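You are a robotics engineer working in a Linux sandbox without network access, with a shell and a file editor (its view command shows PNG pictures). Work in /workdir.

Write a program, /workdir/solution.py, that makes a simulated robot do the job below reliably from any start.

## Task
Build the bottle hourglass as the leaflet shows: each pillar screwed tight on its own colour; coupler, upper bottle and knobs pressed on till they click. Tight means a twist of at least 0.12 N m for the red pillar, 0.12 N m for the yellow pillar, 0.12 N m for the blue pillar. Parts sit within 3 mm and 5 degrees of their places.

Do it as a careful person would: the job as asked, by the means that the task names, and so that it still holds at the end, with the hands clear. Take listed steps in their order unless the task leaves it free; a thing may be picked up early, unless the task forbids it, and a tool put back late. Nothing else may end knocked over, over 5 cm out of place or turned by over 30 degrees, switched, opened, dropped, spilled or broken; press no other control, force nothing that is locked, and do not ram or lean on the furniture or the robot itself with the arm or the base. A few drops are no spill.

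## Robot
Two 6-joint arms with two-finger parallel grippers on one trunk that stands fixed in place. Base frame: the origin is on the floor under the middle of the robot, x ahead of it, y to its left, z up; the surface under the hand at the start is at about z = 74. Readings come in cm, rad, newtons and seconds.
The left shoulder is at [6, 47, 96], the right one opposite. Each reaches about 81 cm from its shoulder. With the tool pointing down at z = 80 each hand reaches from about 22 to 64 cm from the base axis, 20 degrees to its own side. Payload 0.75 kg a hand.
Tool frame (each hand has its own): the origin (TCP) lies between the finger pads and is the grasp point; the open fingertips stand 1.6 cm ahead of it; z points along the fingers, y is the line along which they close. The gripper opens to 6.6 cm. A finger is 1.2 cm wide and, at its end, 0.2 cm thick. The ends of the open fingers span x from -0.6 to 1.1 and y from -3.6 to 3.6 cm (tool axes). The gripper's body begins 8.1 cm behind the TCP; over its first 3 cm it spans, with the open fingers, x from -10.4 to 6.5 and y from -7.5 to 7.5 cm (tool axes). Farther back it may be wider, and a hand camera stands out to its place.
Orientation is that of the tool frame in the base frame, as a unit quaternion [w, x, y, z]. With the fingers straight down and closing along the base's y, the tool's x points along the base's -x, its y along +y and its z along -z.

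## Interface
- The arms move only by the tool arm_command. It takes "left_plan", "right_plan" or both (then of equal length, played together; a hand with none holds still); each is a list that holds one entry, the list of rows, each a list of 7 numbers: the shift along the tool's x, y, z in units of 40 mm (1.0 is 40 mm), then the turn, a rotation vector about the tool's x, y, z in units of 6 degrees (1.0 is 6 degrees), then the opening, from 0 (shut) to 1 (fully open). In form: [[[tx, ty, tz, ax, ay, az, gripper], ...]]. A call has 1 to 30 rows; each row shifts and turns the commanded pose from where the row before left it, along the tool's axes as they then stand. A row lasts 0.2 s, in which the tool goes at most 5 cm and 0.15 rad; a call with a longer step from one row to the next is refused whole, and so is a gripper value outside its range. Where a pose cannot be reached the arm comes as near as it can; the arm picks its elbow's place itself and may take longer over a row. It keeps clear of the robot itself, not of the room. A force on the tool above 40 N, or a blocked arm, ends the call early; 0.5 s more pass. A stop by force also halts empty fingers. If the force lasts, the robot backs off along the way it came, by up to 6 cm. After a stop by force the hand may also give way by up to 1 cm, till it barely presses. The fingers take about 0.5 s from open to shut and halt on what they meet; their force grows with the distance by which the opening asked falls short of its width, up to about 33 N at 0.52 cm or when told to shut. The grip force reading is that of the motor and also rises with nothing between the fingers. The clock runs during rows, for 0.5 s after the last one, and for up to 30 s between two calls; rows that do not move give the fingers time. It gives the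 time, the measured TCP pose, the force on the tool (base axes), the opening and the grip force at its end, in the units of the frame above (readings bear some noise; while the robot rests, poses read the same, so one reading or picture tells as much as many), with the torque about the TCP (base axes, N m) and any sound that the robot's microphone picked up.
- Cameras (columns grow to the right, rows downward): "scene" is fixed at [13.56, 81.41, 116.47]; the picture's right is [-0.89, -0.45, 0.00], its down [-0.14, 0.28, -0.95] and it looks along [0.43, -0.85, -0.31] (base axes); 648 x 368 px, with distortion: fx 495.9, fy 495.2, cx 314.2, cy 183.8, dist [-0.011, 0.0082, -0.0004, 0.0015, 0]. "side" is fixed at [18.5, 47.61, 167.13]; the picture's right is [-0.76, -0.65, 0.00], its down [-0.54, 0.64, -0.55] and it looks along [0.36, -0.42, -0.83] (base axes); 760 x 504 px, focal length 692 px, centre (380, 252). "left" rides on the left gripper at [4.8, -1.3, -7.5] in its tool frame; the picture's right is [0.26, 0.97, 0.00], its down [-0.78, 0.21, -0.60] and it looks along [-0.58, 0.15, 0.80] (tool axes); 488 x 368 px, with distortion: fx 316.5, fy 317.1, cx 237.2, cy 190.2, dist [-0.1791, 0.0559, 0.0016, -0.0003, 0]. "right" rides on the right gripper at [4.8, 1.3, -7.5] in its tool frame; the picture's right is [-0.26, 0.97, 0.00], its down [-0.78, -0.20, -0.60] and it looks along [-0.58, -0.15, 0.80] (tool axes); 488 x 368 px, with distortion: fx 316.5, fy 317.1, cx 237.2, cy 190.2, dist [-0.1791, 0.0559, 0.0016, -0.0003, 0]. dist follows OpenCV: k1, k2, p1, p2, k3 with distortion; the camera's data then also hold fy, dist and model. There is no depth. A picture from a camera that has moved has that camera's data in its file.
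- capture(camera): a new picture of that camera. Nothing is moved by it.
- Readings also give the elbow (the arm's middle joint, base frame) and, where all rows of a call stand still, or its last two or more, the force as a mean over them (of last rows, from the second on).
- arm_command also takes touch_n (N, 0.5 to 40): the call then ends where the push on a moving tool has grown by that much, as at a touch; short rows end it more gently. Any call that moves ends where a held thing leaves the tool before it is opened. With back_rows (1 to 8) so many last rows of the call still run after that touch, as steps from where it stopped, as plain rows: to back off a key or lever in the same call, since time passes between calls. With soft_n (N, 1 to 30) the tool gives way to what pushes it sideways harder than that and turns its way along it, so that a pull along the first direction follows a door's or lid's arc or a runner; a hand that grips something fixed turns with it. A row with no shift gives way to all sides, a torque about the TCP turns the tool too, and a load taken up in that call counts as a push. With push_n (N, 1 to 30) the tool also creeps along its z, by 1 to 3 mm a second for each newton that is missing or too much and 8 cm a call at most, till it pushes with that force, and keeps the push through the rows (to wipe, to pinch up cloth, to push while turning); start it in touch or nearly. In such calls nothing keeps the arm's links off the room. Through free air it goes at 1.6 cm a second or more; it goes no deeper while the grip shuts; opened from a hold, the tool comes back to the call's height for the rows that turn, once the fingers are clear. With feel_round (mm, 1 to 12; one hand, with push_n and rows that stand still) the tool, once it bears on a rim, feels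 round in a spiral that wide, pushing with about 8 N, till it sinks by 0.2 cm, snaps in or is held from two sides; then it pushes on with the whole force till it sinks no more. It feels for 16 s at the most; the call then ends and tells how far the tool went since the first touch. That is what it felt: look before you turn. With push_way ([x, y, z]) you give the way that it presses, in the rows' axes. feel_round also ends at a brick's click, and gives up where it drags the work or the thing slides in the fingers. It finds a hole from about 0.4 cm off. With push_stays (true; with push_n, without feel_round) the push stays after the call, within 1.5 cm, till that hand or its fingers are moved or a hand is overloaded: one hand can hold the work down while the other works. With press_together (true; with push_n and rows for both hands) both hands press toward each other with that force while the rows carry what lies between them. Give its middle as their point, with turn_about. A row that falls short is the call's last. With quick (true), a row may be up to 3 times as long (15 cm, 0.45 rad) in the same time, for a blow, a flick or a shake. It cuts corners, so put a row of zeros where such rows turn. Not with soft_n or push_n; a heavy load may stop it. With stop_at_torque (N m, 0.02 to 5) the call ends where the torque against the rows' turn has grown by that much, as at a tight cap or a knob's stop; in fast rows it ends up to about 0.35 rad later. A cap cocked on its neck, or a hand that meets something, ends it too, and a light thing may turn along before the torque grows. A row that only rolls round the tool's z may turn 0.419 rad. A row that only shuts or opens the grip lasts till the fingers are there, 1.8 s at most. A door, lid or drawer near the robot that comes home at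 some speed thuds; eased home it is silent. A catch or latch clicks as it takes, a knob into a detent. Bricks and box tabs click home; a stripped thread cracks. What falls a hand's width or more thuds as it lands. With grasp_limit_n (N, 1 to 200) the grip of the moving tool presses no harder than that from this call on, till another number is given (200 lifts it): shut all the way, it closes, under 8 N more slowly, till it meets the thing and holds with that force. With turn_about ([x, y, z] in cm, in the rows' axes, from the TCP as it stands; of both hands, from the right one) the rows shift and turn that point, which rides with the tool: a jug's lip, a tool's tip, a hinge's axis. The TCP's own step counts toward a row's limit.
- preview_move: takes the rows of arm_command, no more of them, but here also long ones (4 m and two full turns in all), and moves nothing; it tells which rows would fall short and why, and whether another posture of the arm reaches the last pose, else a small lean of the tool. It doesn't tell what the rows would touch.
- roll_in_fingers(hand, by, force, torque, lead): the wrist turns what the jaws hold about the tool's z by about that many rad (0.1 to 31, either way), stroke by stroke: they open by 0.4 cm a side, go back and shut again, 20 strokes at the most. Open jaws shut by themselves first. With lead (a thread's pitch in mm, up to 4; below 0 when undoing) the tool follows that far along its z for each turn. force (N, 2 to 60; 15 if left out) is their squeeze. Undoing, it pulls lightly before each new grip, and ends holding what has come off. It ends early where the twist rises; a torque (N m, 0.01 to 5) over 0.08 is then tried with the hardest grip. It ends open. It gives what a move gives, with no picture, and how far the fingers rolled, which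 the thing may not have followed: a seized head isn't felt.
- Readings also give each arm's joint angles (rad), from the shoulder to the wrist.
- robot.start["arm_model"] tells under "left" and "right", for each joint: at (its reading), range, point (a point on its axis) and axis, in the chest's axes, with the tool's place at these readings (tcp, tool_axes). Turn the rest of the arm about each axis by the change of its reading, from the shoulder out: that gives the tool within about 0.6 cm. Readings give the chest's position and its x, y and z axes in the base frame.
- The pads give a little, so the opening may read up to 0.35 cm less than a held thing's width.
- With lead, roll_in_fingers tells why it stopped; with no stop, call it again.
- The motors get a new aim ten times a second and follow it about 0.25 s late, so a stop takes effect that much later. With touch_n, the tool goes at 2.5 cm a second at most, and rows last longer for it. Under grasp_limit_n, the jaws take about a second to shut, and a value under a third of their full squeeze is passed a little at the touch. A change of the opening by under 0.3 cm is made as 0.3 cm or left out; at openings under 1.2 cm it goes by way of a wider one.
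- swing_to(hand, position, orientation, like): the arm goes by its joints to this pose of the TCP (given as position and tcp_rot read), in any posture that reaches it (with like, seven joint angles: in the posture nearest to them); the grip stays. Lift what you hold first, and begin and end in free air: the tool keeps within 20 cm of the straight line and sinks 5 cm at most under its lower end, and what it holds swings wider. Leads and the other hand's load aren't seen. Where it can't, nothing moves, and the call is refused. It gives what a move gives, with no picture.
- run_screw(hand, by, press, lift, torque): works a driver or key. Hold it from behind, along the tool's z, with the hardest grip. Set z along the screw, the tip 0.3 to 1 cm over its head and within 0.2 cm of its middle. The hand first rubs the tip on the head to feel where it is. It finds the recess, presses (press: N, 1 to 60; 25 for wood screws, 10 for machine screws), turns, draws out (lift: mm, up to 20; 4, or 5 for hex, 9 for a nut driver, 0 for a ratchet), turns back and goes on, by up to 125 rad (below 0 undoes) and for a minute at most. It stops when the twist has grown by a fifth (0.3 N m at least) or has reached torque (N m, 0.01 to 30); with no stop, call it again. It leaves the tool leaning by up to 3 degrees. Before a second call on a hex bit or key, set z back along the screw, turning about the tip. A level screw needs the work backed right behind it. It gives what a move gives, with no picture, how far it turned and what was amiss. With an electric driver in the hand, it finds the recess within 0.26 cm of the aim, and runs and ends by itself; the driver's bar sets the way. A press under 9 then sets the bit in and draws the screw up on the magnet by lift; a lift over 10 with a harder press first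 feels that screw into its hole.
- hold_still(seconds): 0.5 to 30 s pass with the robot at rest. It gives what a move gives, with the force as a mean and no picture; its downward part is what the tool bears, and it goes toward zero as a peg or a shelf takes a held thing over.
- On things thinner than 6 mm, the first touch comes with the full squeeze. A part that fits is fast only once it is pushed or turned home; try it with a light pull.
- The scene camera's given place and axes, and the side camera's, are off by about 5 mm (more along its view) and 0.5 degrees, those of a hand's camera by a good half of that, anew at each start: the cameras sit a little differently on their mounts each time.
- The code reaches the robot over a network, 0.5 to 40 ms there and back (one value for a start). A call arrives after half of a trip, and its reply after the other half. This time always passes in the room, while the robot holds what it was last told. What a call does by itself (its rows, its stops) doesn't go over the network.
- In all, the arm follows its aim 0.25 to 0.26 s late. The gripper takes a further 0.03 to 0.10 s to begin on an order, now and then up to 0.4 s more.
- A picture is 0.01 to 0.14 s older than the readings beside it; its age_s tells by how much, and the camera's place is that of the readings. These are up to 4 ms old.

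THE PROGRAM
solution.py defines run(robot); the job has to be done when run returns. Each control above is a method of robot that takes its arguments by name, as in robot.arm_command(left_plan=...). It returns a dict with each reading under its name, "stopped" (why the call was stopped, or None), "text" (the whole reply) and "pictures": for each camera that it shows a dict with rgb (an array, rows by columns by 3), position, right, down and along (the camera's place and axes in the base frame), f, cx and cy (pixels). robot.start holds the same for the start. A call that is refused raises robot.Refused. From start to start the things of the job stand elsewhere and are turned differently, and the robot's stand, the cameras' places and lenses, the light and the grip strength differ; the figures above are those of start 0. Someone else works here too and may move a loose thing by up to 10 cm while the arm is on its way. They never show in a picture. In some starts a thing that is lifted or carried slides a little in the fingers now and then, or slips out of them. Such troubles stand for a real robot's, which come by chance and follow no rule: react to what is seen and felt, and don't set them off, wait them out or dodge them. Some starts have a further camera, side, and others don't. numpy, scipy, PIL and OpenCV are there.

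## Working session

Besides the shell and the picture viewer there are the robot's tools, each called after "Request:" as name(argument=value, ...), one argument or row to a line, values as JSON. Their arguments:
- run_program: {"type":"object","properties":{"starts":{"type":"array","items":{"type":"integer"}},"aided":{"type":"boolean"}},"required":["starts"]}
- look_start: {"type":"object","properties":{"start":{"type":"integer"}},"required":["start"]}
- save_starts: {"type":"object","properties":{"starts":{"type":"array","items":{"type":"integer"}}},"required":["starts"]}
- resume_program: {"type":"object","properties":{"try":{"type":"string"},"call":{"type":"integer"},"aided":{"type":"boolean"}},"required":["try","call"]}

Start 0 reads:
t: 0.0
left_position: [31.19, 16.72, 106.84]
left_tcp_rot: [-0.005, 0.001, 1.0, 0.008]
left_wrist_force: [0.2, 0.1, 0.8]
left_wrist_torque: [0.0, 0.03, 0.02]
left_grip_width: 6.59
left_gripper_force: 0.1
left_joint angles: [0.878, 0.131, 0.0, 1.379, 0.0, 1.651, 0.874]
left_elbow: [12.31, 39.39, 125.0]
right_position: [27.02, -10.28, 106.43]
right_tcp_rot: [-0.005, -0.002, 1.0, -0.009]
right_wrist_force: [1.3, -0.1, 0.1]
right_wrist_torque: [-0.02, 0.02, 0.01]
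right_grip_width: 6.59
right_gripper_force: 0.1
right_joint angles: [1.051, 0.239, 0.0, 1.243, 0.0, 1.682, 1.045]
right_elbow: [12.4, -35.8, 123.72]
chest position: [0.03, 0.0, 96.0]
chest axes: [[1.0, 0.0, 0.0], [0.0, 1.0, 0.0], [0.0, 0.0, 1.0]]
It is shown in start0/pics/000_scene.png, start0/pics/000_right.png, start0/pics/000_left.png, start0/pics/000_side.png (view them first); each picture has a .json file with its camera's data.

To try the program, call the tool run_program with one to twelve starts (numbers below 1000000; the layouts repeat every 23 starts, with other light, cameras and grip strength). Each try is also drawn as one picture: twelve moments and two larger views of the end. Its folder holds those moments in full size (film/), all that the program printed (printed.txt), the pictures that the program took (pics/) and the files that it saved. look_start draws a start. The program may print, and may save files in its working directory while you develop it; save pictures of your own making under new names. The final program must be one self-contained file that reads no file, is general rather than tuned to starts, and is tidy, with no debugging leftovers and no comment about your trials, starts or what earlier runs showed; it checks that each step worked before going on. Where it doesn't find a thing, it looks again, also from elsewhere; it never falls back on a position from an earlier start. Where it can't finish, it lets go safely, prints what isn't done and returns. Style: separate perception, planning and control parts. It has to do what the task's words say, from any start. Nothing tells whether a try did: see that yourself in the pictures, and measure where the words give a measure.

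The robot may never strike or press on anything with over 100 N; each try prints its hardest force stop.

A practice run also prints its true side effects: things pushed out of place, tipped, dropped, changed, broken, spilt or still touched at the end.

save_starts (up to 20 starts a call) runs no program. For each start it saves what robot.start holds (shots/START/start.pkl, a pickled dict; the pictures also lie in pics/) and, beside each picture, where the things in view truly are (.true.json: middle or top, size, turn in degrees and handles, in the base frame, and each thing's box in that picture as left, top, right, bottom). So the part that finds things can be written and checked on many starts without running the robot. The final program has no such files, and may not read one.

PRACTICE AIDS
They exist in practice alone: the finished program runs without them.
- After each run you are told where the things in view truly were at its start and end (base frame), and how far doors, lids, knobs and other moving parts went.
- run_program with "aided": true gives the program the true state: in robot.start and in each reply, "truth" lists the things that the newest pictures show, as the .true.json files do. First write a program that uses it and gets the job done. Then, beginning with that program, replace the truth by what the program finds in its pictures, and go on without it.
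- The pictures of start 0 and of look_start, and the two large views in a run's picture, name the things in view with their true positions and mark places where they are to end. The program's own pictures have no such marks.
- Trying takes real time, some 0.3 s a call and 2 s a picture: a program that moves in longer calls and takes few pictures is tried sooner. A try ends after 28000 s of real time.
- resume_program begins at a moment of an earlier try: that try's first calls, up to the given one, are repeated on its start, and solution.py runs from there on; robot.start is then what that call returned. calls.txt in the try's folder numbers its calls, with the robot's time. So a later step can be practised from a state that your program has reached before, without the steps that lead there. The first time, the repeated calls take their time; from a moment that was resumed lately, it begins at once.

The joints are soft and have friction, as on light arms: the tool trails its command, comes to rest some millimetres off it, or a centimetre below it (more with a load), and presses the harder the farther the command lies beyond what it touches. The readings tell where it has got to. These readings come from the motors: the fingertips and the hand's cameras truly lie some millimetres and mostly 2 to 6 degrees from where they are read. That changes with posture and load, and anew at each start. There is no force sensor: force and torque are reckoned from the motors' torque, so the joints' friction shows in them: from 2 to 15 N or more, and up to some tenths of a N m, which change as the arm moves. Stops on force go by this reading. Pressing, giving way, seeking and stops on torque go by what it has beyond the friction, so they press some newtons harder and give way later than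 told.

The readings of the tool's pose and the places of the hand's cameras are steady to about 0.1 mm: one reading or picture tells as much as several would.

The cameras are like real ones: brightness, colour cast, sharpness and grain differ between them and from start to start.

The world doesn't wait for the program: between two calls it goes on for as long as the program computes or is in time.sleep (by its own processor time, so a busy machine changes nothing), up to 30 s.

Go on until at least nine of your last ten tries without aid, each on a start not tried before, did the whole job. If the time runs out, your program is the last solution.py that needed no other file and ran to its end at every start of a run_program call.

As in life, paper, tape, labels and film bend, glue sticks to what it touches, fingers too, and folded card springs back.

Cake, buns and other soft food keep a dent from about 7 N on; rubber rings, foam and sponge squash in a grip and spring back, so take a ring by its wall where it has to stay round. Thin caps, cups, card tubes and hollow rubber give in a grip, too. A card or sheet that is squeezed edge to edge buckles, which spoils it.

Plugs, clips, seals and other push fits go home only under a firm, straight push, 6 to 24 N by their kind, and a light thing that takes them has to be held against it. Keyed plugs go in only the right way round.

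```bash
cd /workdir; ls -laR . | head -50; for f in start0/pics/*.json; do echo $f; cat $f; echo; done; nproc; free -g; python3 -c "import cv2, numpy, scipy; print(cv2.__version__, numpy.__version__, scipy.__version__)"; pip list 2>/dev/null
```

```text
.:
total 16
drwxr-xr-x  4 agent agent 4096 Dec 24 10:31 .
drwxr-xr-x 22 root  root  4096 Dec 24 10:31 ..
drwxr-xr-x  2 agent agent 4096 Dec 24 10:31 pics
drwxr-xr-x  3 agent agent 4096 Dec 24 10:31 start0

./pics:
total 8
drwxr-xr-x 2 agent agent 4096 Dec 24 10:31 .
drwxr-xr-x 4 agent agent 4096 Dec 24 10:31 ..

./start0:
total 12
drwxr-xr-x 3 agent agent 4096 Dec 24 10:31 .
drwxr-xr-x 4 agent agent 4096 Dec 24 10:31 ..
drwxr-xr-x 2 agent agent 4096 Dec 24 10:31 pics

./start0/pics:
total 1476
drwxr-xr-x 2 agent agent   4096 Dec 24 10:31 .
drwxr-xr-x 3 agent agent   4096 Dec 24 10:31 ..
-rw-r--r-- 1 agent agent    273 Jan  1  1970 000_left.json
-rw-r--r-- 1 agent agent 233361 Jan  1  1970 000_left.png
-rw-r--r-- 1 agent agent    276 Jan  1  1970 000_right.json
-rw-r--r-- 1 agent agent 255441 Jan  1  1970 000_right.png
-rw-r--r-- 1 agent agent    274 Jan  1  1970 000_scene.json
-rw-r--r-- 1 agent agent 382300 Jan  1  1970 000_scene.png
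-rw-r--r-- 1 agent agent    195 Jan  1  1970 000_side.json
-rw-r--r-- 1 agent agent 608974 Jan  1  1970 000_side.png
start0/pics/000_left.json
{"position": [26.45, 15.28, 114.42], "right": [-0.252, 0.9676, 0.0163], "down": [0.7833, 0.194, 0.5905], "along": [0.5683, 0.1615, -0.8069], "f": 316.5, "cx": 237.2, "cy": 190.2, "fy": 317.1, "dist": [-0.1791, 0.0559, 0.0016, -0.0003, 0], "model": "radial", "age_s": 0.113}
start0/pics/000_right.json
{"position": [22.29, -8.84, 113.88], "right": [0.2532, 0.9672, -0.0229], "down": [0.783, -0.1911, 0.5919], "along": [0.5681, -0.1677, -0.8057], "f": 316.5, "cx": 237.2, "cy": 190.2, "fy": 317.1, "dist": [-0.1791, 0.0559, 0.0016, -0.0003, 0], "model": "radial", "age_s": 0.085}
start0/pics/000_scene.json
{"position": [13.56, 81.41, 116.47], "right": [-0.8911, -0.4538, 0.0], "down": [-0.1419, 0.2786, -0.9499], "along": [0.431, -0.8464, -0.3126], "f": 495.9, "cx": 314.2, "cy": 183.8, "fy": 495.2, "dist": [-0.011, 0.0082, -0.0004, 0.0015, 0], "model": "radial", "age_s": 0.084}
start0/pics/000_side.json
{"position": [18.5, 47.61, 167.13], "right": [-0.7638, -0.6455, 0.0], "down": [-0.537, 0.6354, -0.5549], "along": [0.3582, -0.4238, -0.8319], "f": 692.4, "cx": 380.0, "cy": 252.0, "age_s": 0.089}
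2
               total        used        free      shared  buff/cache   available
Mem:               3           0           3           0           0           3
Swap:              0           0           0
4.12.0 2.3.5 1.16.1
```

View /workdir/start0/pics/000_scene.png

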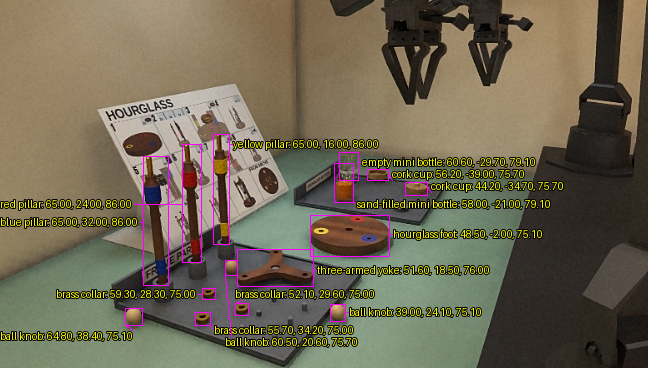

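View /workdir/start0/pics/000_side.png

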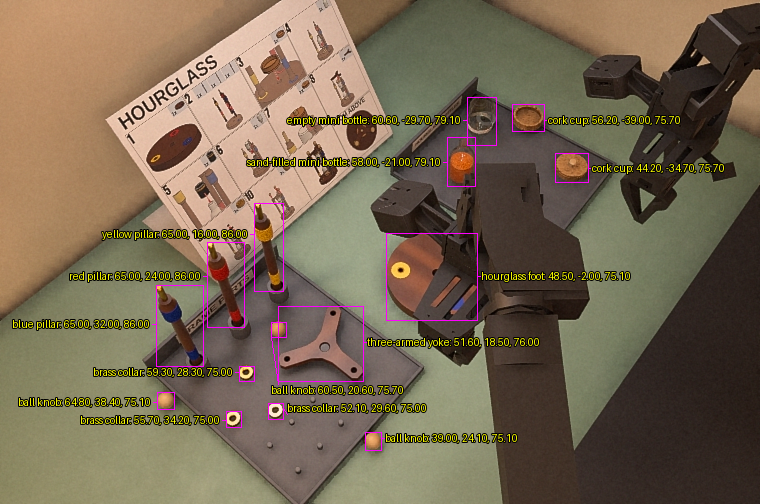

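View /workdir/start0/pics/000_left.png

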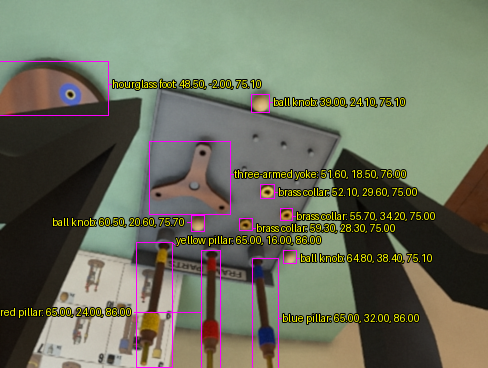

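View /workdir/start0/pics/000_right.png

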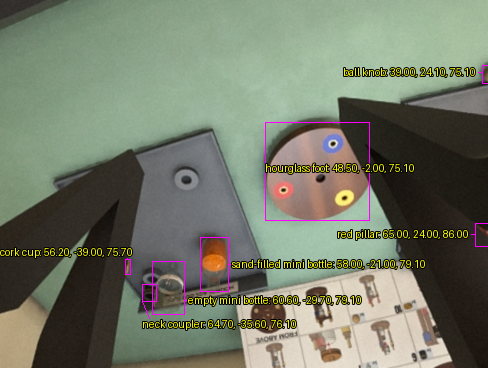

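Request:
save_starts(
  starts=[0,1,2,3,4,5,6,7,8,9,10,11,12,13,14,15,16,17,18,19],
)

```text
shots/0: start.pkl, pics/000_scene.true.json, pics/000_right.true.json, pics/000_left.true.json, pics/000_side.true.json
shots/1: start.pkl, pics/000_scene.true.json, pics/000_right.true.json, pics/000_left.true.json, pics/000_side.true.json
shots/2: start.pkl, pics/000_scene.true.json, pics/000_right.true.json, pics/000_left.true.json, pics/000_side.true.json
shots/3: start.pkl, pics/000_scene.true.json, pics/000_right.true.json, pics/000_left.true.json, pics/000_side.true.json
shots/4: start.pkl, pics/000_scene.true.json, pics/000_right.true.json, pics/000_left.true.json, pics/000_side.true.json
shots/5: start.pkl, pics/000_scene.true.json, pics/000_right.true.json, pics/000_left.true.json, pics/000_side.true.json
shots/6: start.pkl, pics/000_scene.true.json, pics/000_right.true.json, pics/000_left.true.json, pics/000_side.true.json
shots/7: start.pkl, pics/000_scene.true.json, pics/000_right.true.json, pics/000_left.true.json, pics/000_side.true.json
shots/8: start.pkl, pics/000_scene.true.json, pics/000_right.true.json, pics/000_left.true.json, pics/000_side.true.json
shots/9: start.pkl, pics/000_scene.true.json, pics/000_right.true.json, pics/000_left.true.json, pics/000_side.true.json
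shots/10: start.pkl, pics/000_scene.true.json, pics/000_right.true.json, pics/000_left.true.json, pics/000_side.true.json
shots/11: start.pkl, pics/000_scene.true.json, pics/000_right.true.json, pics/000_left.true.json, pics/000_side.true.json
shots/12: start.pkl, pics/000_scene.true.json, pics/000_right.true.json, pics/000_left.true.json, pics/000_side.true.json
shots/13: start.pkl, pics/000_scene.true.json, pics/000_right.true.json, pics/000_left.true.json, pics/000_side.true.json
shots/14: start.pkl, pics/000_scene.true.json, pics/000_right.true.json, pics/000_left.true.json, pics/000_side.true.json
shots/15: start.pkl, pics/000_scene.true.json, pics/000_right.true.json, pics/000_left.true.json, pics/000_side.true.json
shots/16: start.pkl, pics/000_scene.true.json, pics/000_right.true.json, pics/000_left.true.json, pics/000_side.true.json
shots/17: start.pkl, pics/000_scene.true.json, pics/000_right.true.json, pics/000_left.true.json, pics/000_side.true.json
shots/18: start.pkl, pics/000_scene.true.json, pics/000_right.true.json, pics/000_left.true.json, pics/000_side.true.json
shots/19: start.pkl, pics/000_scene.true.json, pics/000_right.true.json, pics/000_left.true.json, pics/000_side.true.json
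```

Request:
save_starts(
  starts=[20,21,22,23,24,25,26,27,28,29,30,31,32,33,34,35,36,37,38,39],
)

```text
shots/20: start.pkl, pics/000_scene.true.json, pics/000_right.true.json, pics/000_left.true.json, pics/000_side.true.json
shots/21: start.pkl, pics/000_scene.true.json, pics/000_right.true.json, pics/000_left.true.json, pics/000_side.true.json
shots/22: start.pkl, pics/000_scene.true.json, pics/000_right.true.json, pics/000_left.true.json, pics/000_side.true.json
shots/23: start.pkl, pics/000_scene.true.json, pics/000_right.true.json, pics/000_left.true.json, pics/000_side.true.json
shots/24: start.pkl, pics/000_scene.true.json, pics/000_right.true.json, pics/000_left.true.json, pics/000_side.true.json
shots/25: start.pkl, pics/000_scene.true.json, pics/000_right.true.json, pics/000_left.true.json, pics/000_side.true.json
shots/26: start.pkl, pics/000_scene.true.json, pics/000_right.true.json, pics/000_left.true.json, pics/000_side.true.json
shots/27: start.pkl, pics/000_scene.true.json, pics/000_right.true.json, pics/000_left.true.json, pics/000_side.true.json
shots/28: start.pkl, pics/000_scene.true.json, pics/000_right.true.json, pics/000_left.true.json, pics/000_side.true.json
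shots/29: start.pkl, pics/000_scene.true.json, pics/000_right.true.json, pics/000_left.true.json, pics/000_side.true.json
shots/30: start.pkl, pics/000_scene.true.json, pics/000_right.true.json, pics/000_left.true.json, pics/000_side.true.json
shots/31: start.pkl, pics/000_scene.true.json, pics/000_right.true.json, pics/000_left.true.json, pics/000_side.true.json
shots/32: start.pkl, pics/000_scene.true.json, pics/000_right.true.json, pics/000_left.true.json, pics/000_side.true.json
shots/33: start.pkl, pics/000_scene.true.json, pics/000_right.true.json, pics/000_left.true.json, pics/000_side.true.json
shots/34: start.pkl, pics/000_scene.true.json, pics/000_right.true.json, pics/000_left.true.json, pics/000_side.true.json
shots/35: start.pkl, pics/000_scene.true.json, pics/000_right.true.json, pics/000_left.true.json, pics/000_side.true.json
shots/36: start.pkl, pics/000_scene.true.json, pics/000_right.true.json, pics/000_left.true.json, pics/000_side.true.json
shots/37: start.pkl, pics/000_scene.true.json, pics/000_right.true.json, pics/000_left.true.json, pics/000_side.true.json
shots/38: start.pkl, pics/000_scene.true.json, pics/000_right.true.json, pics/000_left.true.json, pics/000_side.true.json
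shots/39: start.pkl, pics/000_scene.true.json, pics/000_right.true.json, pics/000_left.true.json, pics/000_side.true.json
```

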